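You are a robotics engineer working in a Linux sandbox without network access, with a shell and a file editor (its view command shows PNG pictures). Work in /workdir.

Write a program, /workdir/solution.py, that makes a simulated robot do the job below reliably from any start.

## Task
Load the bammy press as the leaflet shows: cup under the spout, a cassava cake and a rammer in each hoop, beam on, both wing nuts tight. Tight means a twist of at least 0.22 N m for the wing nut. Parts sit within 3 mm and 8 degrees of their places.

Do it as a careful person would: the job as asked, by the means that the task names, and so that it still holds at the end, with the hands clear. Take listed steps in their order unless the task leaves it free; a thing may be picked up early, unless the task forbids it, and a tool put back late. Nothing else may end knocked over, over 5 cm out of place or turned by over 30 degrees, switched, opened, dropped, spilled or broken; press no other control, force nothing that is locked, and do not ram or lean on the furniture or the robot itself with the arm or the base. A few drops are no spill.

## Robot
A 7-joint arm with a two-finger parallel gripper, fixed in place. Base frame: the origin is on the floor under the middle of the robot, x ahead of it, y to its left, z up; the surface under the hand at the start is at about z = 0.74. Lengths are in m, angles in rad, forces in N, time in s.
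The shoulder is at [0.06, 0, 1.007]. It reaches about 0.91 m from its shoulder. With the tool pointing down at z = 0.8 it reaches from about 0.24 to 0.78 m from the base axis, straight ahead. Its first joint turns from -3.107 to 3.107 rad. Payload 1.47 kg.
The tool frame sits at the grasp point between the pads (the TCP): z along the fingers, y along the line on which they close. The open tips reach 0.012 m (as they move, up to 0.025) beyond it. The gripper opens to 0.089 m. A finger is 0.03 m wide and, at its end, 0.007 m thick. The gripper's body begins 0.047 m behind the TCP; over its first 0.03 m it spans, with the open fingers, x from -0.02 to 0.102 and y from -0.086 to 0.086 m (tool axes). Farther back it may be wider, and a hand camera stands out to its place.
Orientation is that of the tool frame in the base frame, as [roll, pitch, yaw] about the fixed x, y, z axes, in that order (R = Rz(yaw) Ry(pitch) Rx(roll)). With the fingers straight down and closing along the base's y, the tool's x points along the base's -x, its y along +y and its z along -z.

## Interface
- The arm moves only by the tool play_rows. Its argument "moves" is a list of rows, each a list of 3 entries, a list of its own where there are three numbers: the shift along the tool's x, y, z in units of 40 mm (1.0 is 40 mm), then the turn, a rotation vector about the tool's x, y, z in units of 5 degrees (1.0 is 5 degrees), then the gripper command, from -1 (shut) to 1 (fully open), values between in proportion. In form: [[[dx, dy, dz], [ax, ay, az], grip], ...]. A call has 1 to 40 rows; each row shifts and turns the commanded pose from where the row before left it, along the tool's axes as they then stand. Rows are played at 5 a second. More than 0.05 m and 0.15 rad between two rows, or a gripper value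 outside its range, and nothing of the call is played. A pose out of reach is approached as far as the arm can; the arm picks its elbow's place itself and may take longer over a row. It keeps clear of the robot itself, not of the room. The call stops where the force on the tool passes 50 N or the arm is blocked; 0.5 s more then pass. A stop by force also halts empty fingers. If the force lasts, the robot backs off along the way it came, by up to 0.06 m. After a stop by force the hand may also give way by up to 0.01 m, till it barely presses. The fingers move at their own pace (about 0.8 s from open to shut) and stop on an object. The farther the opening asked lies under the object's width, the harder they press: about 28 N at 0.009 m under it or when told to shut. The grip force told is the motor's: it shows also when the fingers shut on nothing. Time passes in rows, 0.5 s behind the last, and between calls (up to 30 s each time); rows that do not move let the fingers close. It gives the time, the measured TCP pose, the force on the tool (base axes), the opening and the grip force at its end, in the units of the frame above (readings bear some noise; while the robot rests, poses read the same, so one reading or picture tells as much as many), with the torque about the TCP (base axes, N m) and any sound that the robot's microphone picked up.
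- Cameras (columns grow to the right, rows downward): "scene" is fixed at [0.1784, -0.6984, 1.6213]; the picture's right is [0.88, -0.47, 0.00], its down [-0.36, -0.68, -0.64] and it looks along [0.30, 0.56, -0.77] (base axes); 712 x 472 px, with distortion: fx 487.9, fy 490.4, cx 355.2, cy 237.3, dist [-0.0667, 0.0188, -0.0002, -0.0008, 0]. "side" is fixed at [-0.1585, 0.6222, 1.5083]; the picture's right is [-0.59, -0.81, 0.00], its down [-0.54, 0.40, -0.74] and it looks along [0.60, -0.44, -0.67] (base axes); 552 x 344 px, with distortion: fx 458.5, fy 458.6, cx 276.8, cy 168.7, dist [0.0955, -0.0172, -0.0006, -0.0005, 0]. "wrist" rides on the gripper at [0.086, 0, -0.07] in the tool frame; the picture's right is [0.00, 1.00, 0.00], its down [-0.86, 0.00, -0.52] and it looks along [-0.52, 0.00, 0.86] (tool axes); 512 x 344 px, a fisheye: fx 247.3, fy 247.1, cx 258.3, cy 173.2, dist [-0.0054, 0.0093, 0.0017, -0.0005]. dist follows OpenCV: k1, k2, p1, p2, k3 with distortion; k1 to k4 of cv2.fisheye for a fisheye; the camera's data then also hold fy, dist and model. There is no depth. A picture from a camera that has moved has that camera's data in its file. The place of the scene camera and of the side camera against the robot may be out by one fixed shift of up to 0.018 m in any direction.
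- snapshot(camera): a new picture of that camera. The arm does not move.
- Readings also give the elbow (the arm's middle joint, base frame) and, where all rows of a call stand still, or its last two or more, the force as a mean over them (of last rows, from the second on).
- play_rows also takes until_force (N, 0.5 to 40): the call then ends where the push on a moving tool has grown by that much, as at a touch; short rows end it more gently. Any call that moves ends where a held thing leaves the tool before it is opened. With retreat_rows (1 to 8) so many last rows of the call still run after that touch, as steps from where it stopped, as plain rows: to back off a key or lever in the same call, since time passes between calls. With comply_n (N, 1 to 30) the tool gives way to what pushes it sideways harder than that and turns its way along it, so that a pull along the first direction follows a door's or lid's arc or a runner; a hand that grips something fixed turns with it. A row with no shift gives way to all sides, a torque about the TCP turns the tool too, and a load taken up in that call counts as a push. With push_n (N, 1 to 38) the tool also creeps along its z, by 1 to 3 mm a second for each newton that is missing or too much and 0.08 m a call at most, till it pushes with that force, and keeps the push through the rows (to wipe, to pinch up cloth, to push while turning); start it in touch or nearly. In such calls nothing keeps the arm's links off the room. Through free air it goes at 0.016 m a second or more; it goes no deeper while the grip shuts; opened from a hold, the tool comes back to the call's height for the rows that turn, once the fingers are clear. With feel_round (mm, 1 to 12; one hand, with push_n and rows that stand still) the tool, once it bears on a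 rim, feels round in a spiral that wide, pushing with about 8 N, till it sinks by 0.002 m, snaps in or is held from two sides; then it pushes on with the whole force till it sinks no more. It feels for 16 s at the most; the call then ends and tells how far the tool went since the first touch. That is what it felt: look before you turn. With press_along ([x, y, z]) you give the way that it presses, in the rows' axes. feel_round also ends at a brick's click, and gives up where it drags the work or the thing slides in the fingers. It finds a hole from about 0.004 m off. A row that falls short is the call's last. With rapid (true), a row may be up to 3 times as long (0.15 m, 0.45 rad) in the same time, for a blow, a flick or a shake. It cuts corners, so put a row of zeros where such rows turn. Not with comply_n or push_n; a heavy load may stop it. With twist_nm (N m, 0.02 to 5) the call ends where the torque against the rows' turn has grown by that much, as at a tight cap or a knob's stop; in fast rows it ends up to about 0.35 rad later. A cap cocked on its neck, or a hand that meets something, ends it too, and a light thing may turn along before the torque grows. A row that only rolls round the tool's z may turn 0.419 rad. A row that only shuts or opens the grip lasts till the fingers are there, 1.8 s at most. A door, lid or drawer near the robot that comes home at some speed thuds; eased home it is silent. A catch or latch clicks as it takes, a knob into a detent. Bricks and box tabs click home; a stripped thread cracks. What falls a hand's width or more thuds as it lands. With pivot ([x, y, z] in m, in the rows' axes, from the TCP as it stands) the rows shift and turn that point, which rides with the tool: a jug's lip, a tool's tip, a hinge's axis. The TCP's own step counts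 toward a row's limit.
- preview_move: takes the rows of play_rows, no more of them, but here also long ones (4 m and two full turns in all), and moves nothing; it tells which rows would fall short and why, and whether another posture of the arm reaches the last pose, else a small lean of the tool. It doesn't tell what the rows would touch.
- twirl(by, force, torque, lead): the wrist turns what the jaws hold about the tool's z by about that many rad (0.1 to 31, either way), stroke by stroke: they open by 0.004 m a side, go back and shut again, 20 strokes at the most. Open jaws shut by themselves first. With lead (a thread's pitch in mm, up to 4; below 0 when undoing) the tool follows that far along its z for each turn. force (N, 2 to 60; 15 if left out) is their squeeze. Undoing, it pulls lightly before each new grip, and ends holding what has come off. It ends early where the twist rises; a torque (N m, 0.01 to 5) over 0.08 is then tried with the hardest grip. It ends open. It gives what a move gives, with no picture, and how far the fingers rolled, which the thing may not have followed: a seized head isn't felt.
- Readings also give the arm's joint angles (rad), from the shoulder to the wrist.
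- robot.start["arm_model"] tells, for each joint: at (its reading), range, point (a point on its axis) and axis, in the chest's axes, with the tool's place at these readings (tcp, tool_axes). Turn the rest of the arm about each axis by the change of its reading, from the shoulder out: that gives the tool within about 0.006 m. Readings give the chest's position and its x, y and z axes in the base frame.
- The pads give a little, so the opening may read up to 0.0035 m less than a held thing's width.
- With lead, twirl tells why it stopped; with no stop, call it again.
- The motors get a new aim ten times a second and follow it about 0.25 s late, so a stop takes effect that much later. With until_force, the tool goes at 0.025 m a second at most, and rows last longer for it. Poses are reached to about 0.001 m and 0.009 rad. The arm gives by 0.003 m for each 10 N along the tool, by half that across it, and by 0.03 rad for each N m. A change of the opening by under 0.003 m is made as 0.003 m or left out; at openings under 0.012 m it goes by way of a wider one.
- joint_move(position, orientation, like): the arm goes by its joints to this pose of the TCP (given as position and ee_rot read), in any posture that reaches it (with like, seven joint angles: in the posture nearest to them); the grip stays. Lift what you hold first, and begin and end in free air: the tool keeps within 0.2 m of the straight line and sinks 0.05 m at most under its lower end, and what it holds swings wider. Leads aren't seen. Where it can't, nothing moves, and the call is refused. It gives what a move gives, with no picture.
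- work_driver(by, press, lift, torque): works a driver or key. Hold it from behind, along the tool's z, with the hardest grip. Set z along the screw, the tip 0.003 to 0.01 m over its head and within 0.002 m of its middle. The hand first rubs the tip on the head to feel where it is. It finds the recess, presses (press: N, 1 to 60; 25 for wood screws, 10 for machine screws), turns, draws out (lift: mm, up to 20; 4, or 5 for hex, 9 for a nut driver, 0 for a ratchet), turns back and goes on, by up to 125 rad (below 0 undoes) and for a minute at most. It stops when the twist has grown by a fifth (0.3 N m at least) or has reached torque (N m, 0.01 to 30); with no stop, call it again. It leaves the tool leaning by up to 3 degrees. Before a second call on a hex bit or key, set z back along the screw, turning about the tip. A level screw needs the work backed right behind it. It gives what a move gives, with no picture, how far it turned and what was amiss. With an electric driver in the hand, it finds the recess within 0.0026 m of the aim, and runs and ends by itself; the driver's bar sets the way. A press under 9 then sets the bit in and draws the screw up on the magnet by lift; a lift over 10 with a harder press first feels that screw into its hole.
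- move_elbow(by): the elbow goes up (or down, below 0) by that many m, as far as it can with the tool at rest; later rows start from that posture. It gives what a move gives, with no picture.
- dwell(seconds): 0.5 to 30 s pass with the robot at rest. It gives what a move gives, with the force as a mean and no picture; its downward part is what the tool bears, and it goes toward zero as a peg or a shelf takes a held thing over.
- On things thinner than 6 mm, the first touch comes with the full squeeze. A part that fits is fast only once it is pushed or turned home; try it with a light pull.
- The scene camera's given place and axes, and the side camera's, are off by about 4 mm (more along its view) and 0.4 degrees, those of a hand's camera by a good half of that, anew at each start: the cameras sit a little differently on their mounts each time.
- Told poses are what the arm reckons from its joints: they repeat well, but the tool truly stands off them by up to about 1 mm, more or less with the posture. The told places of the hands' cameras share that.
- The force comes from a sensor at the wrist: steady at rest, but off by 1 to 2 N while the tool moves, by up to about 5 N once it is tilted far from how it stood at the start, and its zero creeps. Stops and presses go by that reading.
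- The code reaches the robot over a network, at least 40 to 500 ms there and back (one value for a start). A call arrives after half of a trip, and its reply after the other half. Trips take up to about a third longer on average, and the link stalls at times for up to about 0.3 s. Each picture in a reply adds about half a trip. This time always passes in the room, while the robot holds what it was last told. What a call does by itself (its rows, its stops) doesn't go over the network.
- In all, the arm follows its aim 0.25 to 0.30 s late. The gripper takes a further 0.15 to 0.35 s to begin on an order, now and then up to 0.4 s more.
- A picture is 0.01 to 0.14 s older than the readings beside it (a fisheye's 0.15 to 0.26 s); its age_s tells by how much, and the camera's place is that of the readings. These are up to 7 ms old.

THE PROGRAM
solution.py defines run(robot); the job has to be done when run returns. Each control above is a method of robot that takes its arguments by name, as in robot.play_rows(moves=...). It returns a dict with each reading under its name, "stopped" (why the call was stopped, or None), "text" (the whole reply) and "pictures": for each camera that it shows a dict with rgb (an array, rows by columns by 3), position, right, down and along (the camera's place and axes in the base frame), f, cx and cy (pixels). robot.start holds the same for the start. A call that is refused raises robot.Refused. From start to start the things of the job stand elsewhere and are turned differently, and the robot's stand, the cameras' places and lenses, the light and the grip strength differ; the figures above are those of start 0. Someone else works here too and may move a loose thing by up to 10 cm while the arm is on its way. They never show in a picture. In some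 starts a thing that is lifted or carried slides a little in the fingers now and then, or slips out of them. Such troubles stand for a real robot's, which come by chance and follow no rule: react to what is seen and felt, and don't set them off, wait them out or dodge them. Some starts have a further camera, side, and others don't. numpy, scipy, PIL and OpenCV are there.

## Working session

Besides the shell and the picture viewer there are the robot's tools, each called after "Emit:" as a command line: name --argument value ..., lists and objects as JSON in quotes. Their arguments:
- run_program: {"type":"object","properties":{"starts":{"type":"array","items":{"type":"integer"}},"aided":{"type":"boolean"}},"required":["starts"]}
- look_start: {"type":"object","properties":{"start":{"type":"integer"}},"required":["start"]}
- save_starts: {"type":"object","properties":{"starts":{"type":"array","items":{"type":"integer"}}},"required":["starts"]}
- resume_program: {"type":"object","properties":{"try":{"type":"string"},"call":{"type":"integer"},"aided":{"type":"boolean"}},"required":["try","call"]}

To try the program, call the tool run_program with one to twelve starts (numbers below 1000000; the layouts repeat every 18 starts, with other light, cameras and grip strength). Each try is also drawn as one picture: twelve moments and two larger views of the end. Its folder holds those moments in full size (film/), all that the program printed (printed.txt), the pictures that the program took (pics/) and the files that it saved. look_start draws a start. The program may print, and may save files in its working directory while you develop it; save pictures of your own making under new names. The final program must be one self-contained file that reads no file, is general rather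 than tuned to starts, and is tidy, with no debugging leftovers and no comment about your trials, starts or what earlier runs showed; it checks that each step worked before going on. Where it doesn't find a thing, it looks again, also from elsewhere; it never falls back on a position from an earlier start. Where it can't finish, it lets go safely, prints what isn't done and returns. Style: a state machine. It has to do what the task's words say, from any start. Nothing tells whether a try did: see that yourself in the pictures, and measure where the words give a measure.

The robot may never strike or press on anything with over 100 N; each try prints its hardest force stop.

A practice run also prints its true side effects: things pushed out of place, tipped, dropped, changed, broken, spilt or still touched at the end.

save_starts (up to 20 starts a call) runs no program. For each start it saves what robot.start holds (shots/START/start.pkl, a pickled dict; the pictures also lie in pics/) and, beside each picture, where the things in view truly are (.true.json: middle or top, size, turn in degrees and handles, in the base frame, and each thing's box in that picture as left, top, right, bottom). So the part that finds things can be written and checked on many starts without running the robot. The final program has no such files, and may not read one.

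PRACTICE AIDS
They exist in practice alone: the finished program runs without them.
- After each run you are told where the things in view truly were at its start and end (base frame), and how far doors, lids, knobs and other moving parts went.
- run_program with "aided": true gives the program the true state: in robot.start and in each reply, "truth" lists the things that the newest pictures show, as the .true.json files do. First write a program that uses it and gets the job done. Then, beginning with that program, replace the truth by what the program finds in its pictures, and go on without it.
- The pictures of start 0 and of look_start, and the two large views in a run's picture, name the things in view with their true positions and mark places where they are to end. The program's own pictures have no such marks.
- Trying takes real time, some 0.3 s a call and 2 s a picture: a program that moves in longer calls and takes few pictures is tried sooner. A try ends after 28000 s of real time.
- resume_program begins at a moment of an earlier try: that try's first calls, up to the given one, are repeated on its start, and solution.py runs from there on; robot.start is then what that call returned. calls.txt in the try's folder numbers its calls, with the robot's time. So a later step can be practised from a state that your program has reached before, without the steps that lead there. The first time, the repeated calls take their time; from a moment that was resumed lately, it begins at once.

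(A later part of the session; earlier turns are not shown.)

```bash
cd /workdir/dev; ps -o pid,ppid,pgid,cmd -u $(id -u); cat head.py job.py
```

```text
  PID  PPID  PGID CMD
  445   444   445 bash /dev/fd/3
 7668     1  7661 bash /dev/fd/3
10959   445   445 bash /dev/fd/3
10960 10959 10960 bash /dev/fd/3
10963 10960 10960 ps -o pid,ppid,pgid,cmd -u 1000
"""Loads the bammy press: cup, drain board, hoops, cakes, rammers, beam and both wing nuts."""
import math
from contextlib import suppress
from copy import copy
from dataclasses import dataclass
from enum import Enum, auto
from functools import cached_property, lru_cache

import cv2
import numpy as np
from scipy.spatial.transform import Rotation



@dataclass(eq=False)
class Slot:
    """A place in the press. Heights are those of the thing above where it is to end."""
    kind: Kind
    base: "Slot | None"
    at: tuple
    entry: float            # here it first could touch
    bottom: float = -0.003  # the hand goes no deeper than this
    force: float = 5.0      # a push of so many newtons ends the way down
    thing: "Thing | None" = None
    tries: int = 0
    setbacks: int = 0


def slots_in_order():
    board = Slot(BOARD, None, (0, 0, BED_TOP), ROD_TOP - BED_TOP, force=8)
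    hoops = [Slot(HOOP, board, (x, 0, BOARD_TOP - BED_TOP), 0.005) for x in SEATS]
    cakes = [Slot(CAKE, hoop, (0, 0, 0), HOOP.height, 0.028, 2) for hoop in hoops]
    rammers = [Slot(RAMMER, hoop, (0, 0, CAKE.height), HOOP.height - CAKE.height, 0.001, 2.5) for hoop in hoops]
    beam = Slot(BEAM, None, (0, 0, POST_TOP), ROD_TOP - POST_TOP, force=8)
    seat = POST_TOP + BEAM.height
    nuts = [Slot(NUT, None, (x, 0, seat), ROD_TOP - seat, ROD_TOP - seat - 0.005, 3) for x in (-ROD_X, ROD_X)]
    return [Slot(CUP, None, (0, RING_Y, PLATE_TOP), 0.007), board, *hoops, *cakes, *rammers, beam, *nuts]


class State(Enum):
    SURVEY = auto()
    CALIBRATE = auto()
    TAKE_STOCK = auto()
    CHOOSE = auto()
    LOCATE = auto()
    SEARCH = auto()
    APPROACH = auto()
    MAKE_ROOM = auto()
    DRAG = auto()
    TAKE = auto()
    SET_ASIDE = auto()
    BRING = auto()
    INSERT = auto()
    EASE_DOWN = auto()
    LEVEL = auto()
    START_THREAD = auto()
    TIGHTEN = auto()
    VERIFY = auto()
    INSPECT = auto()
    RECOVER = auto()
    FINISH = auto()
    DONE = auto()


class Job:
    def __init__(self, robot):
        self.robot, self.rig = robot, Rig(robot)
        self.slots = slots_in_order()
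        self.world = self.planner = None
        self.views = []       # the latest survey
        self.sights = []      # close pictures of the thing in question
        self.slot = self.thing = self.grasp = self.hold = self.target = None
        self.direct = False
        self.surveys = self.setbacks = 0

    def run(self):
        state = State.SURVEY
        while state is not State.DONE:
            try:
                state = getattr(self, state.name.lower())()
            except (Setback, self.robot.Refused) as trouble:
                print(f"{state.name.lower()}: {trouble}")
                state = {State.RECOVER: State.FINISH, State.FINISH: State.DONE}.get(state, State.RECOVER)

    # Moving and looking

    def travel(self, tool):
        rig, load = self.rig, None if self.hold is None else (self.thing.kind.shape, self.hold)
        path = self.planner.path(rig.aim, rig.wrist, tool, max(rig.width, rig.opening), load)
        if path is None:
            raise Setback("no free way")
        rig.follow(path, 0.03 if load else 0.046)
        if apart(rig.pose, tool)[0] > 0.003:
            rig.follow([tool], 0.02)
        if apart(rig.pose, tool)[0] > 0.02:
            raise Setback("the arm fell short")

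    def rise(self, by):
        self.rig.follow([shifted(self.rig.aim, UP * by)], 0.02)

    def look_at(self, point, distance, **wishes):
        tool = self.planner.viewpoint(point, distance, **wishes)
        if tool is None:
            raise Setback("no place to look from")
        self.travel(tool)
        self.right_elbow()
        if self.rig.opening < WIDE:
            self.rig.jaws(WIDE)
        return self.rig.look()

    def right_elbow(self):
        """Bring the elbow back on top, where the planner reckons with it."""
        rig = self.rig
        now = np.array(rig.reading["joint angles"])
        if abs(now[2]) > 0.25:
            qs = np.linspace(now, rig.arm.solve(rig.aim)[0][0], 12)
            if all(min(self.planner.room(tool, q, WIDE), self.planner.over_table(tool, WIDE)) > 0.02
                   for tool, q in zip(rig.arm.forward(qs)[0], qs)):
                with suppress(self.robot.Refused):
                    rig.swing(rig.aim)

    def goal(self, slot):
        base = self.world.press if slot.base is None else slot.base.thing
        return frame(self.world.press.pose[:3, :3], carry(base.pose, slot.at))

    def holding(self):
        """Whether the fingers feel the thing. A lying nut may turn in them, so any firm hold of it will do."""
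        width, force = self.rig.width, self.rig.reading["finger_force"]
        if self.thing.kind is CAKE:
            return width < self.grasp.width and (force > 0.5 or self.rig.wait()["finger_force"] > 0.5)
        any_hold = self.thing.kind is NUT and self.thing.tilt > 0.5 and width > 0.012
        return force > 8 and (any_hold or abs(width - self.grasp.width) < 0.004)

    def check_hold(self):
        """Make sure that the thing is still in the hand and see how it has slid there. A cake is only felt."""
        hold = self.hold if self.thing.kind is CAKE else held_pose(self.rig.look(), self.thing.kind, self.hold)
        if hold is None or not self.holding():
            raise Setback(f"the {self.thing.kind.name} is not in the hand as it should be")
        self.hold = hold

    def let_go(self, margin):
        """Open the hand and note where the thing should now be."""
        self.thing = Thing(self.thing.kind, self.rig.pose @ self.hold)
        self.rig.jaws(min(WIDE, self.grasp.width + 2 * margin))
        self.hold = None

    # States

    def survey(self):
        rig = self.rig
        self.surveys += 1
        if self.surveys > 6:
            return State.FINISH
        skew = 0.2 * ((self.surveys + 1) % 3 - 2) if self.surveys > 1 else 0.0
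        stations = [(a, 0.56, 0.54) for a in np.linspace(-1.35, 1.35, 7)] + [(a, 0.38, 0.26) for a in np.linspace(1.1, -1.1, 4)]
        self.views = []
        for azimuth, radius, lean in stations:
            target = [*(rig.arm.shoulder + about_z(azimuth + skew)[:, 0] * radius)[:2], TABLE]
            tool = looking(target, 0.4, azimuth + skew, lean)
            if self.planner is None or self.views:
                rig.swing(tool)
            else:
                self.travel(tool)
            if rig.opening < WIDE:
                rig.jaws(WIDE)
            self.views.append(rig.look())
        if self.planner is not None:
            return State.TAKE_STOCK
        table_map = TableMap(self.views, TABLE)
        rig.camera.grey = table_map.grey
        finds = [sharpen(best_views(self.views, t.middle, (), 4) or self.views, t, FLAT)
                 for t in sweep(self.views, PRESS, table_map.spots(step=2), rest_turns(PRESS, [0]))]
        press = max(finds, key=lambda t: t.score, default=None)
        if press is None or press.score < PRESS.doubtful:
            return State.SURVEY
        self.world = World(table_map, press)
        self.world.leaflet = self.find_leaflet()
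        self.planner = Planner(rig.arm, self.world)
        return State.CALIBRATE

    def find_leaflet(self):
        """The leaflet stands behind the press and faces the same way."""
        press = self.world.press
        shifts = lattice(np.arange(-0.15, 0.15, 0.004), np.arange(-0.09, 0.09, 0.004), [0]) @ press.pose[:3, :3].T
        guesses = []
        for angle in np.arange(-8, 9) * 0.02:
            pose = press.pose @ frame(about_z(angle), (0, 0.17, 0))
            scores = edge_scores(best_views(self.views, pose[:3, 3], [press]), LEAFLET, pose, shifts, [press], 0.003)
            guesses.append((scores.max(), shifted(pose, shifts[scores.argmax()])))
        return Thing(LEAFLET, *max(guesses, key=lambda g: g[0])[::-1])

    def calibrate(self):
        """Pictures of the press from all round tell where it stands and how the camera sits on the hand."""
        world, views = self.world, []
        front = heading(world.press.pose[:3, 1])
        for x, side, lean in ((0.1, 2.3, 0), (0.1, 1.2, 0.45), (0.08, 0, 0.75), (0, 0, 0), (-0.08, 0, 0.75), (-0.1, -1.2, 0.45), (-0.1, -2.3, 0)):
            target = carry(world.press.pose, (x, -0.02, 0.07))
            views.append(self.look_at(target, 0.24, side=front + side, lean=lean, slack=(0, 0.3, -0.3)))
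        world.press = fit(views, world.press, (0.01, 0.01, 0.002, 0, 0, 0.03), (), (10, 8, 6, 4, 3, 2, 1.5, 1.5), calibrate=True)
        if world.press.score < PRESS.doubtful:
            self.world = self.planner = None
            return State.SURVEY
        self.views += views
        return State.TAKE_STOCK

    def missing(self, kind):
        wanted = sum(slot.kind is kind and slot.thing is None for slot in self.slots)
        return wanted - sum(thing.kind is kind for thing in self.world.loose)

    def lodged(self, views, kind):
        """Things of the kind now due that have got into an open slot, or part of the way in."""
        slots = [slot for slot in self.slots if kind is slot.kind is self.slot.kind is not CAKE and slot.thing is None]
        finds = [self.world.on_way_down(views, kind, self.goal(slot), slot.entry) for slot in slots]
        return [thing for thing in finds if thing.score > kind.doubtful + 0.05]

    def take_stock(self):
        world = self.world
        world.loose = self.lodged(self.views, self.slot.kind) if self.slot else []
        for toppled in (False, True):
            for kind in (BOARD, BEAM, CAKE, RAMMER, NUT, CUP, HOOP):
                if self.missing(kind) > 0:
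                    spots = world.floor(world.map.spots(step=1 + kind.long))
                    spots = spots if toppled else spots[spots[:, 2] < world.table + 0.001]
                    tilts = kind.rests if toppled or kind is NUT else [0]
                    world.loose += world.detect(self.views, kind, spots, tilts, self.missing(kind))
        world.map.vouch([thing for thing in world.others() if thing.score > 0.4])
        return State.CHOOSE

    def choose(self):
        self.slot = next((slot for slot in self.slots if slot.thing is None), None)
        if self.slot is None:
            return State.INSPECT
        things = [thing for thing in self.world.loose if thing.kind is self.slot.kind]
        if not things:
            return State.SURVEY
        self.thing = min(things, key=lambda t: t.tilt + np.linalg.norm(t.middle - self.world.press.middle))
        return State.LOCATE

    def replace(self, thing):
        """Note a new sighting of the thing in question."""
        self.world.loose = [t for t in self.world.loose if t is not self.thing] + [thing] * (thing is not None)
        self.thing = thing or self.thing

    def locate(self):
        self.slot.tries += 1
        if self.slot.tries > MOST_TRIES:
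            return State.FINISH
        kind = self.thing.kind
        side = self.planner.outward(self.thing.middle) + (0.5, 0, 0, -0.5)[self.slot.tries % 4]
        self.sights = [self.look_at(self.thing.middle, 0.27 if kind.long else 0.2, side=side)]
        finds = [self.world.settle(self.sights, self.thing)]
        if not kind.long:
            spots = self.world.floor(self.world.map.spots(self.thing.middle, 0.02))
            finds += self.world.detect(self.sights, kind, spots, kind.rests, 1, self.thing)
        found = max(finds, key=lambda t: t.score * (1 - t.tilt / 25))
        if found.score < kind.doubtful + 0.05:
            return State.SEARCH
        self.replace(found)
        for slot in self.slots:
            if kind is slot.kind is self.slot.kind and slot.thing is None and self.sits_in(slot):
                self.slot = slot
                self.replace(None)
                return {CAKE: State.LEVEL, NUT: State.TIGHTEN}.get(kind, State.VERIFY)
        return State.APPROACH

    def sits_in(self, slot):
        """Whether the thing in question is in this slot already; a cake in its hoop or a nut on its rod counts at any height."""
        thing, goal = self.thing, self.goal(slot)
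        aside, above = np.linalg.norm((thing.middle - goal[:3, 3])[:2]), thing.pose[2, 3] - goal[2, 3]
        if thing.kind is CAKE:
            return aside < 0.012
        if thing.kind is NUT:
            return aside < 0.004 and thing.tilt < 0.25
        if thing.kind is RAMMER:
            return aside < 0.004 and abs(above) < 0.004 and thing.tilt < 0.12
        return aside < 0.0025 and abs(above) < 0.002 and thing.tilt < 0.06

    def search(self):
        """The thing is not where it was: look round that place, from above and from both sides."""
        world, kind, last = self.world, self.thing.kind, self.thing.middle
        self.replace(None)
        last[2] = world.table
        views = [self.look_at(last, 0.33)]
        side = self.planner.outward(last)
        views += [self.look_at(last, 0.33, side=side + aside, lean=0.2) for aside in (-1.3, 1.3)]
        for slot in self.slots:
            if kind is slot.kind is self.slot.kind is CAKE and slot.thing is None:
                if any(shows_cake(view, self.goal(slot)[:3, 3] + UP * CAKE.height) for view in views):
                    self.slot = slot
                    return State.LEVEL
        spots = world.floor(world.map.spots(last, 0.25, 1 + kind.long))
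        found = self.lodged(views, kind) or world.detect(views, kind, spots, kind.rests, 1)
        if not found:
            return State.SURVEY
        self.replace(found[0])
        return State.LOCATE

    def plan_grasp(self):
        grasps, wanted = self.planner.grasps(self.thing), self.thing.kind is self.slot.kind
        self.grasp = self.planner.direct(self.thing, grasps, self.slot, self.goal(self.slot)) if wanted else None
        self.direct = self.grasp is not None
        self.grasp = self.grasp or self.planner.staging(self.thing, grasps)
        return self.grasp is not None

    def approach(self):
        """Go over the thing and make sure of its place in a second picture."""
        if not self.plan_grasp():
            return State.MAKE_ROOM
        self.travel(shifted(self.grasp.tool, UP * Planner.HOVER))
        view = self.rig.look()
        if self.world.settle([view], self.thing).edges < 0.25:
            return State.SEARCH
        found = self.world.settle(self.sights + [view], self.thing)
        moved = np.linalg.norm(found.middle - self.thing.middle)
        if found.edges < 0.25 or moved > 0.006:
            self.replace(found)
            return State.LOCATE
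        if moved < 0.0018 or found.edges > 0.8 * self.thing.edges:
            self.replace(found)
        return State.TAKE if self.plan_grasp() else State.MAKE_ROOM

    def make_room(self):
        """The fingers do not get at the thing: clear a loose neighbour away first, or else draw the thing into the open."""
        world, thing = self.world, self.thing
        gaps = {t: world.clearance(t.kind.shape, t.pose, [thing], 0.2) for t in world.loose if t is not thing}
        neighbours = sorted((t for t in gaps if gaps[t] < 0.05), key=gaps.get)
        if not neighbours or self.slot.tries % 5 == 0:
            return State.DRAG
        self.thing = neighbours[self.slot.tries // 4 % len(neighbours)]
        return State.LOCATE

    def drag(self):
        """Press shut fingers lightly on the thing and draw it along the table."""
        rig, thing = self.rig, self.thing
        plan = self.planner.dragging(thing)
        if plan is None:
            raise Setback(f"no way to take the {thing.kind.name}")
        tool, way = plan
        rig.jaws(0.0)
        self.travel(shifted(tool, UP * 0.02))
        if not rig.creep(shifted(tool, UP * -0.012), 0.001, until_force=2.5):
            raise Setback(f"the fingers missed the {thing.kind.name}")
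        rig.creep(shifted(rig.aim, way), 0.004, push_n=3, press_along=(-rig.aim[2, :3]).tolist())
        rig.aim = rig.pose
        self.rise(0.03)
        self.replace(Thing(thing.kind, shifted(thing.pose, way)))
        return State.LOCATE

    def take(self):
        rig, grasp, kind = self.rig, self.grasp, self.thing.kind
        if apart(rig.aim, shifted(grasp.tool, UP * Planner.HOVER))[1] > 0.2:
            self.travel(shifted(grasp.tool, UP * Planner.HOVER))
        rig.jaws(grasp.opening)
        rig.follow([shifted(grasp.tool, UP * Planner.HOVER)], 0.02)
        if rig.creep(grasp.tool, 0.004, until_force=4) and rig.pose[2, 3] > grasp.tool[2, 3] + 0.005:
            raise Setback("the fingers met something on the way down")
        for opening in (grasp.width - 0.005, grasp.width - 0.007) if kind is CAKE else [0.0]:
            rig.jaws(opening)
            if kind is CAKE:
                rig.wait_for_jaws()
            if self.holding():
                break
            rig.jaws(grasp.opening)
        else:
            raise Setback(f"the fingers missed the {kind.name}")
        self.hold = inv(rig.pose) @ self.thing.pose
        self.hold[1, 3] = grasp.hold[1, 3]
        self.replace(None)
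        self.rise(Planner.HOVER)
        if not self.direct:
            return State.SET_ASIDE
        self.check_hold()
        return State.BRING

    def set_aside(self):
        """Stand the held thing on a free place, as upright as the hand can."""
        planner, rig = self.planner, self.rig
        for _, lean in planner.outcomes(self.thing.kind, self.hold):
            tool = planner.set_down(self.thing, self.hold, self.grasp.width, lean)
            if tool is not None:
                break
        else:
            raise Setback("no free place to set it down")
        self.travel(shifted(tool, UP * 0.025))
        rig.creep(tool, 0.002, until_force=3)
        self.let_go(0.008)
        self.rise(Planner.HOVER)
        kind, R = self.thing.kind, at_rest(self.thing.kind, self.thing.pose[:3, :3])[0]
        self.replace(Thing(kind, resting(kind, R, [*self.thing.middle[:2], self.world.table])))
        return State.LOCATE if kind is self.slot.kind else State.CHOOSE

    def bring(self):
        option = self.planner.delivery(self.slot, self.goal(self.slot), self.hold, self.grasp.width)
        if option is None:
            return State.SET_ASIDE
        self.target = option[1]
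        self.travel(shifted(self.target @ inv(self.hold), UP * (self.slot.entry + 0.02)))
        return State.INSERT

    def aim_for(self, pose):
        """The aim that brings the held thing to this pose, allowing for how the arm missed its last aim."""
        return pose @ inv(self.hold) @ inv(blend(self.rig.aim, self.rig.pose, 0.6)) @ self.rig.aim

    def insert(self):
        """Lower the thing into its slot; where it meets a rim, try again a little to one side."""
        rig, slot = self.rig, self.slot
        for along, across in [(0, 0), (0, 0), (1, 0), (-1, 0), (0, 1), (0, -1), (2, 0), (-2, 0), (1, 1), (-1, -1)]:
            self.check_hold()
            if apart(rig.pose @ self.hold, self.target)[1] > 0.05:
                option = self.planner.delivery(slot, self.goal(slot), self.hold, self.grasp.width)
                if option is None:
                    break
                self.target = option[1]
                self.travel(shifted(self.target @ inv(self.hold), UP * (slot.entry + 0.02)))
                self.check_hold()
            seat = self.aim_for(shifted(self.target, about_z(heading(rig.aim[:3, 1])) @ [across, along, 0] / 1000))
            rig.follow([shifted(seat, UP * (slot.entry + 0.005))], 0.01)
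            inside = max(slot.bottom, slot.entry - 0.008)
            stopped = rig.creep(shifted(seat, UP * inside), 0.0015, until_force=slot.force)
            if slot.kind is NUT and rig.pose[2, 3] - seat[2, 3] < slot.entry + 0.003:
                return State.START_THREAD
            if slot.kind.long and not stopped:
                return State.EASE_DOWN
            if not stopped and inside > slot.bottom:
                rig.creep(shifted(seat, UP * slot.bottom), 0.0025, until_force=slot.force)
            if rig.pose[2, 3] - seat[2, 3] - max(slot.bottom, 0) < (0.0025 if slot.kind in (HOOP, CUP) else 0.004):
                self.let_go(0.004)
                self.rise(0.03)
                return State.LEVEL if slot.kind is CAKE else State.VERIFY
            rig.follow([shifted(seat, UP * (slot.entry + 0.012))], 0.01)
        self.rise(0.02)
        return State.SET_ASIDE

    def ease_down(self):
        """The rods thicken below their threads and a hole may catch there: waggle the part past, and see that it stays level."""
        rig, slot = self.rig, self.slot
        step = ROD_STEP - slot.at[2]
        for attempt in range(6):
            seat = self.aim_for(self.target)
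            rig.creep(shifted(seat, UP * (step + 0.002)), 0.002, until_force=15)
            strokes = [about_z(attempt + 1.2 * (i // 4))[:, 0] * (0.0017 if i % 4 < 2 else -0.0017) for i in range(32)] + [np.zeros(3)]
            rig.play([shifted(seat, stroke + UP * (step + 0.002 - 0.0065 * i / 32)) for i, stroke in enumerate(strokes)])
            if slot.kind is BEAM:
                rig.creep(shifted(seat, UP * slot.bottom), 0.001, until_force=slot.force)
            self.check_hold()
            if abs((rig.pose @ self.hold)[2, 0]) < 0.009:
                if slot.kind is BOARD:
                    rig.creep(shifted(self.aim_for(self.target), UP * slot.bottom), 0.0025, until_force=slot.force)
                if (rig.pose @ self.hold)[2, 3] - self.target[2, 3] < 0.004:
                    self.let_go(0.004)
                    self.rise(max(0.03, slot.entry))
                    return State.VERIFY
        raise Setback(f"the {slot.kind.name} does not go down the rods")

    def level(self):
        """Reach into the hoop with shut fingers, to just above a flat cake; pat a cocked one down all round."""
        rig, goal = self.rig, self.goal(self.slot)
        along = heading(goal[:3, 0])
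        side = along if math.cos(along - self.planner.outward(goal[:3, 3])) > 0 else along + np.pi
        middle = frame(hand(side), goal[:3, 3] + UP * (CAKE.height + 0.002 + fingertip(0.0)))
        rig.jaws(0.0)
        for attempt, (x, y) in enumerate([(0, 0), (0, 7), (0, 0), (0, -7), (0, 0), (4, 0), (0, 0), (-4, 0), (0, 0)]):
            low = middle @ frame(p=(x / 1000, y / 1000, 0))
            self.travel(shifted(low, UP * 0.025))
            cocked = rig.creep(low, 0.001 if attempt else 0.0015, until_force=3.5)
            rig.follow([shifted(low, UP * 0.025)], 0.02)
            if not cocked and x == y == 0:
                self.thing = Thing(CAKE, goal)
                return State.VERIFY
        raise Setback("the cake does not lie flat")

    def start_thread(self):
        """Turn the nut once round under a light push; a light pull then tells whether the thread has it."""
        rig = self.rig
        angle = 2.6 - rig.wrist
        count = math.ceil(angle / 0.13)
        rig.play([rig.aim @ self.hold @ frame(about_z(-angle * (i + 1) / count)) @ inv(self.hold) for i in range(count)], push_n=4)
        rig.aim = seated = rig.pose
        if not rig.creep(shifted(seated, UP * 0.015), 0.001, until_force=7):
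            self.rise(0.01)
            self.slot.tries += 1
            return State.SET_ASIDE if self.slot.tries % 3 == 0 else State.BRING
        rig.creep(seated, 0.002)
        self.let_go(0.006)
        return State.TIGHTEN

    def tighten(self):
        """Half-turn strokes by the flats of the wings until the twist rises, then small steps to a firm twist."""
        rig, goal = self.rig, self.goal(self.slot)
        wings, height = heading(self.thing.pose[:3, 0]), self.thing.pose[2, 3] - goal[2, 3]
        outward, misses = self.planner.outward(goal[:3, 3]), 0
        if apart(rig.aim, goal)[0] > 0.06:
            rig.jaws(0.056)
            self.travel(frame(hand(outward - (outward - wings + 2.8) % np.pi + 2.8), goal[:3, 3] + UP * 0.07))
        for _ in range(30):
            wrist = (outward - wings + 2.8) % np.pi - 2.8
            rig.roll(wrist - (outward - heading(rig.aim[:3, 0]) + np.pi) % (2 * np.pi) + np.pi, 0.4)
            rig.aim = rig.pose
            start = frame(hand(outward - wrist), goal[:3, 3] + UP * (max(height, 0) + 0.0135 + fingertip(0.0044)))
            rig.creep(start, 0.004)
            idle = rig.wait()["torque"][2]
            rig.jaws(0.0)
            if not 0.002 < rig.width < 0.008:
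                height, misses = height + (0.003 if rig.width > 0.005 else -0.003), misses + 1
                rig.jaws(0.056)
                if misses > 3:
                    raise Setback("the wings are not between the fingers")
                continue
            angle = 1.5 - wrist
            sink = PITCH * angle / (2 * np.pi)
            if rig.creep(shifted(start, -UP * sink) @ frame(about_z(angle / 2)), 1, twist_nm=0.13) or \
                    rig.creep(shifted(start, -UP * sink) @ frame(about_z(angle)), 1, twist_nm=0.13):
                twists = [0.0]
                while len(twists) < 16 and min(twists[-2:]) < FIRM_TWIST:
                    rig.roll(0.04, 0.1)
                    twists.append(rig.reading["torque"][2] - idle)
                if min(twists[-2:]) >= FIRM_TWIST:
                    print(f"wing nut turned to {twists[-1]:.2f} N m")
                    self.thing = Thing(NUT, frame(about_z(heading(rig.pose[:3, 0])), goal[:3, 3]))
                    rig.jaws(0.056)
                    self.rise(0.04)
                    return State.VERIFY
            wings, height = heading(rig.pose[:3, 0]), max(0.0, height - sink)
            self.thing = Thing(NUT, frame(about_z(wings), goal[:3, 3] + UP * height))
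            rig.jaws(0.056)
        raise Setback("the wing nut does not come tight")

    def verify(self):
        world, slot, goal = self.world, self.slot, self.goal(self.slot)
        placed = Thing(slot.kind, frame(about_z(heading(self.thing.pose[:3, 0])), goal[:3, 3]))
        world.placed.append(placed)
        try:
            view = self.look_at(placed.middle, 0.27 if slot.kind.long else 0.2)
        finally:
            world.placed.remove(placed)
        screens = [slot.base.thing] if slot.kind is RAMMER else [world.press]
        found = placed if slot.kind is CAKE else sharpen([view], placed, (0.003, 0.003, 0.0003, 0, 0, 0.02), screens)
        seen = shows_cake(view, goal[:3, 3] + UP * CAKE.height) if slot.kind is CAKE else found.score > slot.kind.doubtful
        if not seen or apart(found.pose, placed.pose)[0] > 0.003:
            print(f"the {slot.kind.name} is not in its place")
            return State.SEARCH
        slot.thing = found
        world.placed.append(found)
        self.surveys = 0
        print(f"{slot.kind.name} in place")
        return State.CHOOSE

    def inspect(self):
        """A last look at the parts that are not hidden under the beam."""
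        world = self.world
        view = self.look_at(world.press.middle, 0.3, lean=0.8)
        for slot in self.slots:
            if slot.kind in (CUP, BOARD, BEAM, NUT):
                screens = [thing for thing in [world.press] + world.placed if thing is not slot.thing]
                if fit([view], slot.thing, (0.001, 0.001, 0.0003, 0, 0, 0.05), screens).edges < 0.15:
                    print(f"the {slot.kind.name} is no longer seen in its place")
                    slot.thing = None
        return State.FINISH

    def recover(self):
        """After a setback: free the hand, rise, and look for the thing again."""
        rig = self.rig
        self.setbacks += 1
        if self.setbacks > 2 * MOST_TRIES:
            return State.FINISH
        rig.wait()
        rig.aim = rig.pose
        if self.slot is None:
            return State.SURVEY
        self.slot.setbacks += 1
        lifted, gripping = self.hold is not None, rig.width > 0.003 and rig.reading["finger_force"] > 0.8
        if lifted and gripping:
            return State.SET_ASIDE
        if lifted:
            self.let_go(0.008)
        elif gripping:
            rig.jaws(min(WIDE, max(0.056, rig.width + 0.01)))
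        self.rise(np.clip(self.world.table + 0.2 - rig.aim[2, 3], 0.03, 0.06))
        if lifted:
            return State.SEARCH
        return State.LOCATE if self.slot.setbacks % 2 else State.SURVEY

    def finish(self):
        rig = self.rig
        undone = [slot.kind.name for slot in self.slots if slot.thing is None]
        print("not done: " + ", ".join(undone) if undone else "the press is loaded")
        if self.hold is not None:
            with suppress(Setback):
                rig.creep(shifted(rig.aim, UP * (self.world.table - rig.aim[2, 3])), 0.003, until_force=3)
            self.let_go(0.008)
            self.rise(0.05)
        if self.planner is not None:
            self.travel(self.planner.raised(rig.aim, self.world.table + 0.35))
        return State.DONE


def run(robot):
    Job(robot).run()
```

```bash
cd /workdir/dev; cat models.py world.py rig.py
```

```text
def fingertip(width):
    """How far the fingertips stand beyond the TCP at this opening."""
    return math.sqrt(0.055 ** 2 - (width / 2 - 0.009) ** 2) - 0.030


@lru_cache(maxsize=64)
def hand_shape(width):
    shape, tip, half = Shape(0.008), fingertip(width), width / 2
    across = frame(turn([0, np.pi / 2, 0]))
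    for s in (-1, 1):
        shape.box(-0.015, 0.015, s * half, s * (half + 0.007), tip - 0.018, tip)
        shape.box(-0.015, 0.015, s * half, s * (half + 0.014), tip - 0.040, tip - 0.018)
        link = [(0.037, 0.002), (0.037, 0.018), (0.058, 0.047), (0.10, 0.05), (0.10, 0.002)]
        shape.prism([(back - tip, s * (half + out)) for back, out in link[::s]], -0.016, 0.016, across)
    shape.box(-0.021, 0.021, -0.056, 0.056, -0.077, -0.047).box(-0.04, 0.04, -0.056, 0.056, -0.13, -0.077)
    shape.box(0.03, 0.105, -0.018, 0.018, -0.125, -0.059).box(-0.062, -0.035, -0.022, 0.022, -0.155, -0.093)
    return shape.drum(0, 0, 0.046, -0.27, -0.13)


def press_shape():
    shape = Shape(0.012)
    shape.box(-0.1746, 0.1746, -0.0996, 0.0448, 0.001, 0.0113).box(-0.1496, 0.1496, -0.0296, 0.0296, 0.0113, 0.0571)
    for s in (-1, 1):
        shape.box(s * 0.1509, s * 0.1675, -0.0195, 0.0195, 0.0113, 0.1282)
        shape.drum(s * ROD_X, 0, 0.0039, 0.0571, ROD_TOP, rims=False).circle(s * ROD_X, 0, ROD_TOP, 0.0039)
        shape.circle(s * 0.1634, -0.0882, 0.0123, 0.0042).circle(s * 0.1634, 0.0339, 0.0123, 0.0042)
    return shape.circle(0, RING_Y, 0.016, 0.0294, 0.002, 32).circle(0, RING_Y, 0.016, 0.0294, -0.002, 32)


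def leaflet_shape():
    side = frame(np.array([[0.0, 0, 1], [1, 0, 0], [0, 1, 0]]))
    return Shape(0.015).prism([(0, 0), (0.19, 0), (0.125, 0.265)], -0.21, 0.21, side)


def board_shape():
    shape = Shape(0.008).box(-0.1448, 0.1448, -0.0289, 0.0289, 0.0004, 0.0139)
    for x in SEATS:
        shape.circle(x, 0, 0.019, 0.0285, count=24)
        for groove in (-0.009, 0, 0.009):
            for s in (-1, 1):
                shape.line((x - 0.02, groove + s * 0.001, 0.0143), (x + 0.02, groove + s * 0.001, 0.0143), count=2)
                shape.line((x + s * 0.02, groove - 0.0005, 0.0143), (x + s * 0.02, groove + 0.0005, 0.0143), count=2)
    for s in (-1, 1):
        shape.circle(s * ROD_X, 0, 0.0143, 0.0046, count=20).line((s * 0.011, -0.031, 0.012), (s * 0.011, -0.057, 0.012), count=7)
    shape.line((-0.011, -0.057, 0.009), (0.011, -0.057, 0.009), count=5)
    return shape.box(-0.0108, 0.0108, -0.057, -0.029, 0.005, 0.009, edges=False)


def beam_shape():
    shape = Shape(0.008).box(-0.1676, 0.1676, -0.0146, 0.0146, 0.0004, 0.0197)
    return shape.circle(-ROD_X, 0, 0.0197, 0.0048, count=24).circle(ROD_X, 0, 0.0197, 0.0048, count=24)


def tube_shape(radius, bore, height):
    return Shape(0.003).drum(0, 0, radius, 0, height).circle(0, 0, height, bore)


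def cake_shape():
    return Shape(0.003).drum(0, 0, 0.0204, 0.0026, 0.0175).drum(0, 0, 0.018, 0, 0.0202, flanks=False)


def rammer_shape():
    return Shape().drum(0, 0, 0.0204, 0.0004, 0.0096).drum(0, 0, 0.0118, 0.0096, 0.0345)


def nut_shape():
    shape = Shape(0.0025).drum(0, 0, 0.0093, 0, 0.012).circle(0, 0, 0, 0.0048).circle(0, 0, 0.012, 0.004)
    wing = np.array([(8, 2), (17, 6), (23, 15.2), (22, 22.2), (15, 22.6), (8, 12)]) / 1000
    for s in (-1, 1):
        shape.prism(wing, -0.0022, 0.0022, frame(np.array([[s, 0, 0], [0, 0, -s], [0, 1, 0]])))
    return shape


def lattice(xs, ys, zs):
    return np.stack(np.meshgrid(xs, ys, zs), -1).reshape(-1, 3).astype(float)


def around(radius, zs, count=6):
    return np.array([(radius * np.cos(a), radius * np.sin(a), z) for a in np.arange(count) * 2 * np.pi / count for z in zs])


@dataclass(frozen=True, eq=False)
class Kind:
    name: str
    shape: Shape
    tint: tuple         # log(R/G) and log(G/B) against the table, then their spreads
    skin: np.ndarray    # points that show this tint
    height: float
    rests: tuple = (0,)  # tilts (degrees) at which it can lie still
    order: int = 0      # how often it repeats in a turn about its axis; 0 if it is round
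    doubtful: float = 0.3  # a find that scores less is not believed
    most_lean: float = 20  # degrees that the hand may lean when it puts the thing in its place

    @property
    def long(self):
        return self.shape.size > 0.1


TABLE, WIDE = 0.74, 0.089
PITCH, FIRM_TWIST, MOST_TRIES = 0.00125, 0.36, 16
STRIDE = np.array([35, 35, 0, 25, 14, 18, 10])  # path samples for each radian of each joint
ROD_X, ROD_TOP, ROD_STEP, RING_Y, SEATS = 0.125, 0.159, 0.1335, -0.064, (0.0, -0.07, 0.07)
PLATE_TOP, BED_TOP, BOARD_TOP, POST_TOP = 0.012, 0.058, 0.072, 0.129
TEAK, PINE, CREAM = (0.41, 0.33, 0.09, 0.11), (0.175, 0.30, 0.06, 0.09), (0.045, 0.15, 0.05, 0.06)
BRASS, STEEL = (0.2, 0.85, 0.13, 0.33), (0.0, -0.02, 0.12, 0.17)
PRESS = Kind("press", press_shape(), TEAK, lattice(np.linspace(-0.165, 0.165, 6), (-0.09, -0.03, 0.035), [0.011]), 0.16, order=1)
LEAFLET = Kind("leaflet", leaflet_shape(), (0.05, 0.1, 0.1, 0.12), lattice((-0.2, 0, 0.2), [0.003], [0.006]), 0.265, order=1)
BOARD = Kind("drain board", board_shape(), PINE, lattice(np.linspace(-0.138, 0.138, 6), (-0.022, 0.022), [0.013]), 0.019, order=1)
BEAM = Kind("beam", beam_shape(), TEAK, lattice(np.linspace(-0.16, 0.16, 6), (-0.008, 0.008), [0.012]), 0.02, order=2)
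CUP = Kind("cup", tube_shape(0.0255, 0.0226, 0.04), STEEL, around(0.022, [0.03]), 0.04, (0, 90, 180))
HOOP = Kind("hoop", tube_shape(0.0245, 0.0222, 0.0362), STEEL, around(0.0233, [0.036]), 0.036, (0, 90))
CAKE = Kind("cake", cake_shape(), CREAM, around(0.014, [0.012]), 0.02, (0, 90))
RAMMER = Kind("rammer", rammer_shape(), PINE, np.vstack([around(0.015, [0.006]), around(0.005, [0.028])]), 0.036, (0, 108, 180))
NUT = Kind("wing nut", nut_shape(), BRASS, np.vstack([lattice((-0.017, 0.017), [0], (0.012, 0.017)), lattice((-0.007, 0.007), [0], [0.006])]),
           0.023, (0, 90, 124), 2, 0.2, 0)


@dataclass(eq=False)
class Thing:
    kind: Kind
    pose: np.ndarray
    score: float = 0.0  # how well edges and colour bear it out
    edges: float = 0.0  # the edges' part in that

    @property
    def middle(self):
        return carry(self.pose, UP * self.kind.height / 2)

    @property
    def tilt(self):
        return math.acos(np.clip(self.pose[2, 2], -1, 1))

    @property
    def bottom(self):
        return carry(self.pose, self.kind.shape.corners)[:, 2].min()

    def distance(self, points):
        return self.kind.shape.distance(carry(inv(self.pose), points))


class TableMap:
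    """The table from above, pieced together from the survey: where it is, and where it is bare."""

    STEP = 0.004

    def __init__(self, views, height):
        x, y = np.meshgrid(np.arange(-0.3, 1.05, self.STEP), np.arange(-1.0, 1.0, self.STEP))
        self.grid = np.stack([x, y, np.full(x.shape, height)], -1)
        colours, best = np.zeros(self.grid.shape), np.zeros(x.shape)
        for view in views:
            uv = view.project(self.grid)
            weight = sample(view.free, uv) * nearness(view, self.grid)
            colours[weight > best] = sample(view.colours, uv)[weight > best]
            best = np.maximum(best, weight)
        seen, grey = best > 0.08, np.array([0.0, 0.0, 5.0])
        for spread in (0.2, 0.1, 0.1):
            bare = seen & (np.linalg.norm(colours[..., :2] - grey[:2], axis=2) < spread) & (colours[..., 2] > grey[2] - 0.55)
            grey = np.median(colours[bare], 0)
        self.grey = grey.astype(np.float32)
        greyish = seen & (np.linalg.norm(colours[..., :2] - grey[:2], axis=2) < 0.16) & (colours[..., 2] > grey[2] - 0.7)
        top = cv2.convexHull(cv2.findNonZero(cv2.morphologyEx(greyish.astype(np.uint8), cv2.MORPH_OPEN, np.ones((13, 13)))))
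        self.table = cv2.dilate(cv2.fillConvexPoly(np.zeros(x.shape, np.uint8), top, 1), np.ones((9, 9))) > 0
        mat = seen & (colours[..., 0] - grey[0] < -0.2)
        self.off_mat = cv2.distanceTransform((~mat).astype(np.uint8), cv2.DIST_L2, 3) * self.STEP
        self.firm = np.zeros(x.shape, bool)

    def vouch(self, things):
        """Between things that stand on the table there is table."""
        cells = [(thing.middle - self.grid[0, 0])[:2] / self.STEP for thing in things]
        hull = cv2.convexHull(np.rint(cells).astype(np.int32))
        self.firm |= cv2.fillConvexPoly(np.zeros(self.firm.shape, np.uint8), hull, 1) > 0

    def spots(self, near=None, radius=None, step=1):
        spots = self.grid[::step, ::step][self.table[::step, ::step]]
        return spots if near is None else spots[np.linalg.norm(spots[:, :2] - near[:2], axis=1) < radius]


def best_views(views, point, screens, count=3):
    return sorted((v for v in views if v.shows(point[None], screens)[0]), key=lambda v: -nearness(v, point))[:count]


def sharpen(views, thing, slack, screens=()):
    """Bring a rough find onto the edges: by a fine local search, then by fitting."""
    shifts = lattice(np.arange(-4, 5) * 0.001, np.arange(-4, 5) * 0.001, [0])
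    scores = edge_scores(views, thing.kind, thing.pose, shifts, screens, 0.0008)
    reaches = (8, 6, 4, 3, 2, 1.5) if thing.kind.long else (3, 2, 1.5, 1.5)
    return fit(views, Thing(thing.kind, shifted(thing.pose, shifts[scores.argmax()])), slack, screens, reaches)


def gap(a, pose_a, b, pose_b, enough=0.05):
    """The distance between two shapes, or `enough` if it is more."""
    for one, other, T in ((a, b, inv(pose_b) @ pose_a), (b, a, inv(pose_a) @ pose_b)):
        points = carry(T, one.points)
        close = ((points > other.bounds[0] - enough) & (points < other.bounds[1] + enough)).all(1)
        if close.any():
            enough = min(enough, (other.distance(points[close]) - np.abs(one.radii[close])).min())
    return enough


class World:
    """What is known to stand where."""

    def __init__(self, table_map, press):
        self.map, self.press, self.leaflet = table_map, press, None
        self.loose, self.placed = [], []

    @property
    def table(self):
        return self.press.pose[2, 3]

    def others(self, but=None):
        return [t for t in [self.press, self.leaflet, *self.placed, *self.loose] if t is not None and t is not but]

    def near(self, point, but=None, radius=0.09):
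        return [t for t in self.others(but) if t.distance(point[None])[0] < radius]

    def floor(self, spots):
        """The spots, raised to the top of whatever part of the press lies there."""
        spots = np.c_[spots[:, :2], np.full(len(spots), self.table)]
        for thing in [self.press] + [t for t in self.placed if t.kind not in (CUP, HOOP)]:
            local = carry(inv(thing.pose), spots)
            for normals, offsets, corners in thing.kind.shape.solids:
                top = corners[:, 2].max()
                over = (np.c_[local[:, :2], np.full(len(local), top - 1e-4)] @ normals.T < offsets).all(1)
                spots[over, 2] = np.maximum(spots[over, 2], thing.pose[2, 3] + top)
        return spots

    def settle(self, views, thing, but=None):
        """Fit a loose thing with height and tilt free, then rest it on the table if it about lies there."""
        screens = [t for t in self.near(thing.middle, but) if t.distance(thing.middle[None])[0] > 0.003]
        loose = sharpen(views, thing, (0.01, 0.01, 0.003, 0.1, 0.1, 0.3), screens)
        spot = [*loose.middle[:2], self.table]
        flats = [fit(views, Thing(thing.kind, resting(thing.kind, R, spot)), FLAT, screens) for R in at_rest(thing.kind, loose.pose[:3, :3])]
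        best = max(flats + [loose], key=lambda t: t.edges * (0.93 if t is loose else 1))
        if best.kind is CUP:
            best.score *= 0.75 if best.tilt > 0.7 else np.clip(blue_rim(views, best) / 0.07, 0.3, 1)
            flipped = best.pose @ frame(turn([np.pi, 0, 0]), UP * CUP.height)
            if 0.7 < best.tilt < 2.4 and mouth_merit(views, flipped) > mouth_merit(views, best.pose) + 0.015:
                best.pose = flipped
        elif best.kind is HOOP:
            best.score *= np.clip(2 - blue_rim(views, best) / 0.06, 0.3, 1)
        elif best.kind is BOARD:
            ways = [best.pose, best.pose @ frame(about_z(np.pi))]
            best.pose = max(ways, key=lambda pose: edge_scores(views, BOARD, pose, HERE, screens, 0)[0])
        return best

    def on_way_down(self, views, kind, goal, entry):
        """The best match for a thing at its goal or straight above it."""
        screens = [self.press] + self.placed
        views = best_views(views, goal[:3, 3] + UP * (entry + kind.height), screens)
        rises, guesses = lattice([0], [0], np.arange(0, entry + 0.002, 0.001)), []
        for R in rest_turns(kind, [0]) if kind is NUT else [np.eye(3)]:
            pose = goal @ frame(R)
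            scores = edge_scores(views, kind, pose, rises, screens) * colour_scores(views, kind, pose, rises, screens)
            guesses.append(Thing(kind, shifted(pose, rises[scores.argmax()]), scores.max()))
        best = max(guesses, key=lambda t: t.score)
        return fit(views, best, (0.001, 0.001, 0.002, 0.03, 0.03, 0.1), screens, (6, 4, 3, 2, 1.5)) if views else best

    def detect(self, views, kind, spots, tilts, count, but=None):
        """Up to `count` things of a kind among the spots, where nothing else is known to be."""
        known = [t for t in self.loose + self.placed if t is not but and (t in self.loose or t.kind is kind)]
        for thing in known + [self.leaflet]:
            spots = spots[thing.distance(spots + UP * 0.006) > 0.003]
        screens, found = [self.press, self.leaflet], []
        views = [view.without([self.press] + self.placed) for view in views]
        for tilt in tilts:
            for rough in sweep(views, kind, spots, rest_turns(kind, [tilt]), screens, count + 4):
                shown = best_views(views, rough.middle + UP * 0.012, screens)
                if shown:
                    found.append(self.settle(shown, rough, but))
        kept = []
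        for thing in sorted(found, key=lambda t: -t.score * (1 - t.tilt / 25)):
            possible = kind.order or self.clearance(kind.shape, thing.pose, screens) > -0.004
            if possible and thing.score > kind.doubtful and all(t.distance(thing.middle[None])[0] > 0.004 for t in kept + known):
                kept.append(thing)
        return kept[:count]

    def clearance(self, shape, pose, things, enough=0.05):
        for thing in things:
            if np.linalg.norm(thing.pose[:3, 3] - pose[:3, 3]) < thing.kind.shape.size + shape.size + enough:
                enough = gap(shape, pose, thing.kind.shape, thing.pose, enough)
        return enough

    def above_table(self, shape, pose):
        return (shape.corners @ pose[2, :3]).min() + pose[2, 3] - self.table


class Setback(Exception):
    """A step did not work; the state machine sorts things out and tries again."""


class Rig:
    """The robot, in the frame of its wrist camera's pictures."""

    def __init__(self, robot):
        self.robot, self.reading = robot, robot.start
        self.arm, self.camera = Arm(robot.start), Camera()
        self.offsets = [np.zeros(3)]
        self.aim, self.opening = self.pose, WIDE

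    @property
    def offset(self):
        return np.median(self.offsets[-15:], 0)

    @property
    def pose(self):
        return frame(Rotation.from_euler("xyz", self.reading["ee_rot"]).as_matrix(), self.reading["position"] + self.offset)

    @property
    def width(self):
        return self.reading["width"]

    @property
    def wrist(self):
        return self.reading["joint angles"][6]

    @property
    def grip(self):
        return float(np.clip(2 * self.opening / WIDE - 1, -1, 1))

    def wait(self):
        self.reading = self.robot.dwell(seconds=0.5)
        return self.reading

    def wait_for_jaws(self):
        """On something soft the jaws may go on correcting their opening for some seconds."""
        widths = [self.width]
        while len(widths) < 3 or np.ptp(widths[-3:]) > 0.0005 and len(widths) < 12:
            widths.append(self.wait()["width"])
        self.jaws(self.opening)

    def look(self):
        self.wait()
        view = View(self.robot.snapshot(camera="wrist")["pictures"]["wrist"], self.width, self.camera)
        self.offsets.append(view.tool[:3, 3] - self.reading["position"])
        return view

    def swing(self, tool):
        """Go by the joints, into the posture that the planner reckons with."""
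        angles = Rotation.from_matrix(tool[:3, :3]).as_euler("xyz")
        self.reading = self.robot.joint_move(position=(tool[:3, 3] - self.offset).tolist(), orientation=angles.tolist(),
                                             like=self.arm.solve(tool)[0][0].tolist())
        self.aim = tool if self.reading["stopped"] is None else self.pose

    def play(self, poses, **guards):
        """One row for each pose. Tells whether a guard ended the move early."""
        for first in range(0, len(poses), 40):
            rows = []
            for pose in poses[first:first + 40]:
                step = inv(self.aim) @ pose
                rows.append([(step[:3, 3] / 0.04).tolist(), (Rotation.from_matrix(step[:3, :3]).as_rotvec(degrees=True) / 5).tolist(), self.grip])
                self.aim = pose
            self.reading = self.robot.play_rows(moves=rows, **guards)
            why = self.reading["stopped"]
            if why:
                self.aim = self.pose
                if "asked" in why:
                    return True
                raise Setback(why)
        return False

    def follow(self, poses, pace):
        """Along the poses, gathering speed and easing off; `pace` is the longest row in metres."""
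        poses = [self.aim, *poses]
        marks = np.cumsum([0] + [max(d, a / 3) + 1e-9 for d, a in map(apart, poses, poses[1:])])
        rows, done = [], 0.0
        while done < marks[-1]:
            done = min(marks[-1], done + min(pace, 0.008 + 0.7 * done, 0.006 + 0.4 * (marks[-1] - done)))
            i = min(np.searchsorted(marks, done), len(marks) - 1)
            rows.append(blend(poses[i - 1], poses[i], (done - marks[i - 1]) / (marks[i] - marks[i - 1])))
        self.play(rows)
        distance, angle = apart(self.pose, self.aim)
        self.aim = blend(self.aim, self.pose, 0.3 if distance < 0.002 and angle < 0.02 else 1.0)

    def creep(self, tool, step, **guards):
        distance, angle = apart(self.aim, tool)
        count = max(1, math.ceil(max(distance / step, angle / 0.14)))
        return self.play([blend(self.aim, tool, (i + 1) / count) for i in range(count)], **guards)

    def roll(self, angle, step, **guards):
        count = max(1, math.ceil(abs(angle) / step))
        return self.play([self.aim @ frame(about_z(angle * (i + 1) / count)) for i in range(count)], **guards)

    def jaws(self, opening):
        self.opening = opening
        for _ in range(2):
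            self.reading = self.robot.play_rows(moves=[[[0, 0, 0], [0, 0, 0], self.grip]])
            if self.reading["stopped"] is None:
                break
            self.aim = self.pose
```

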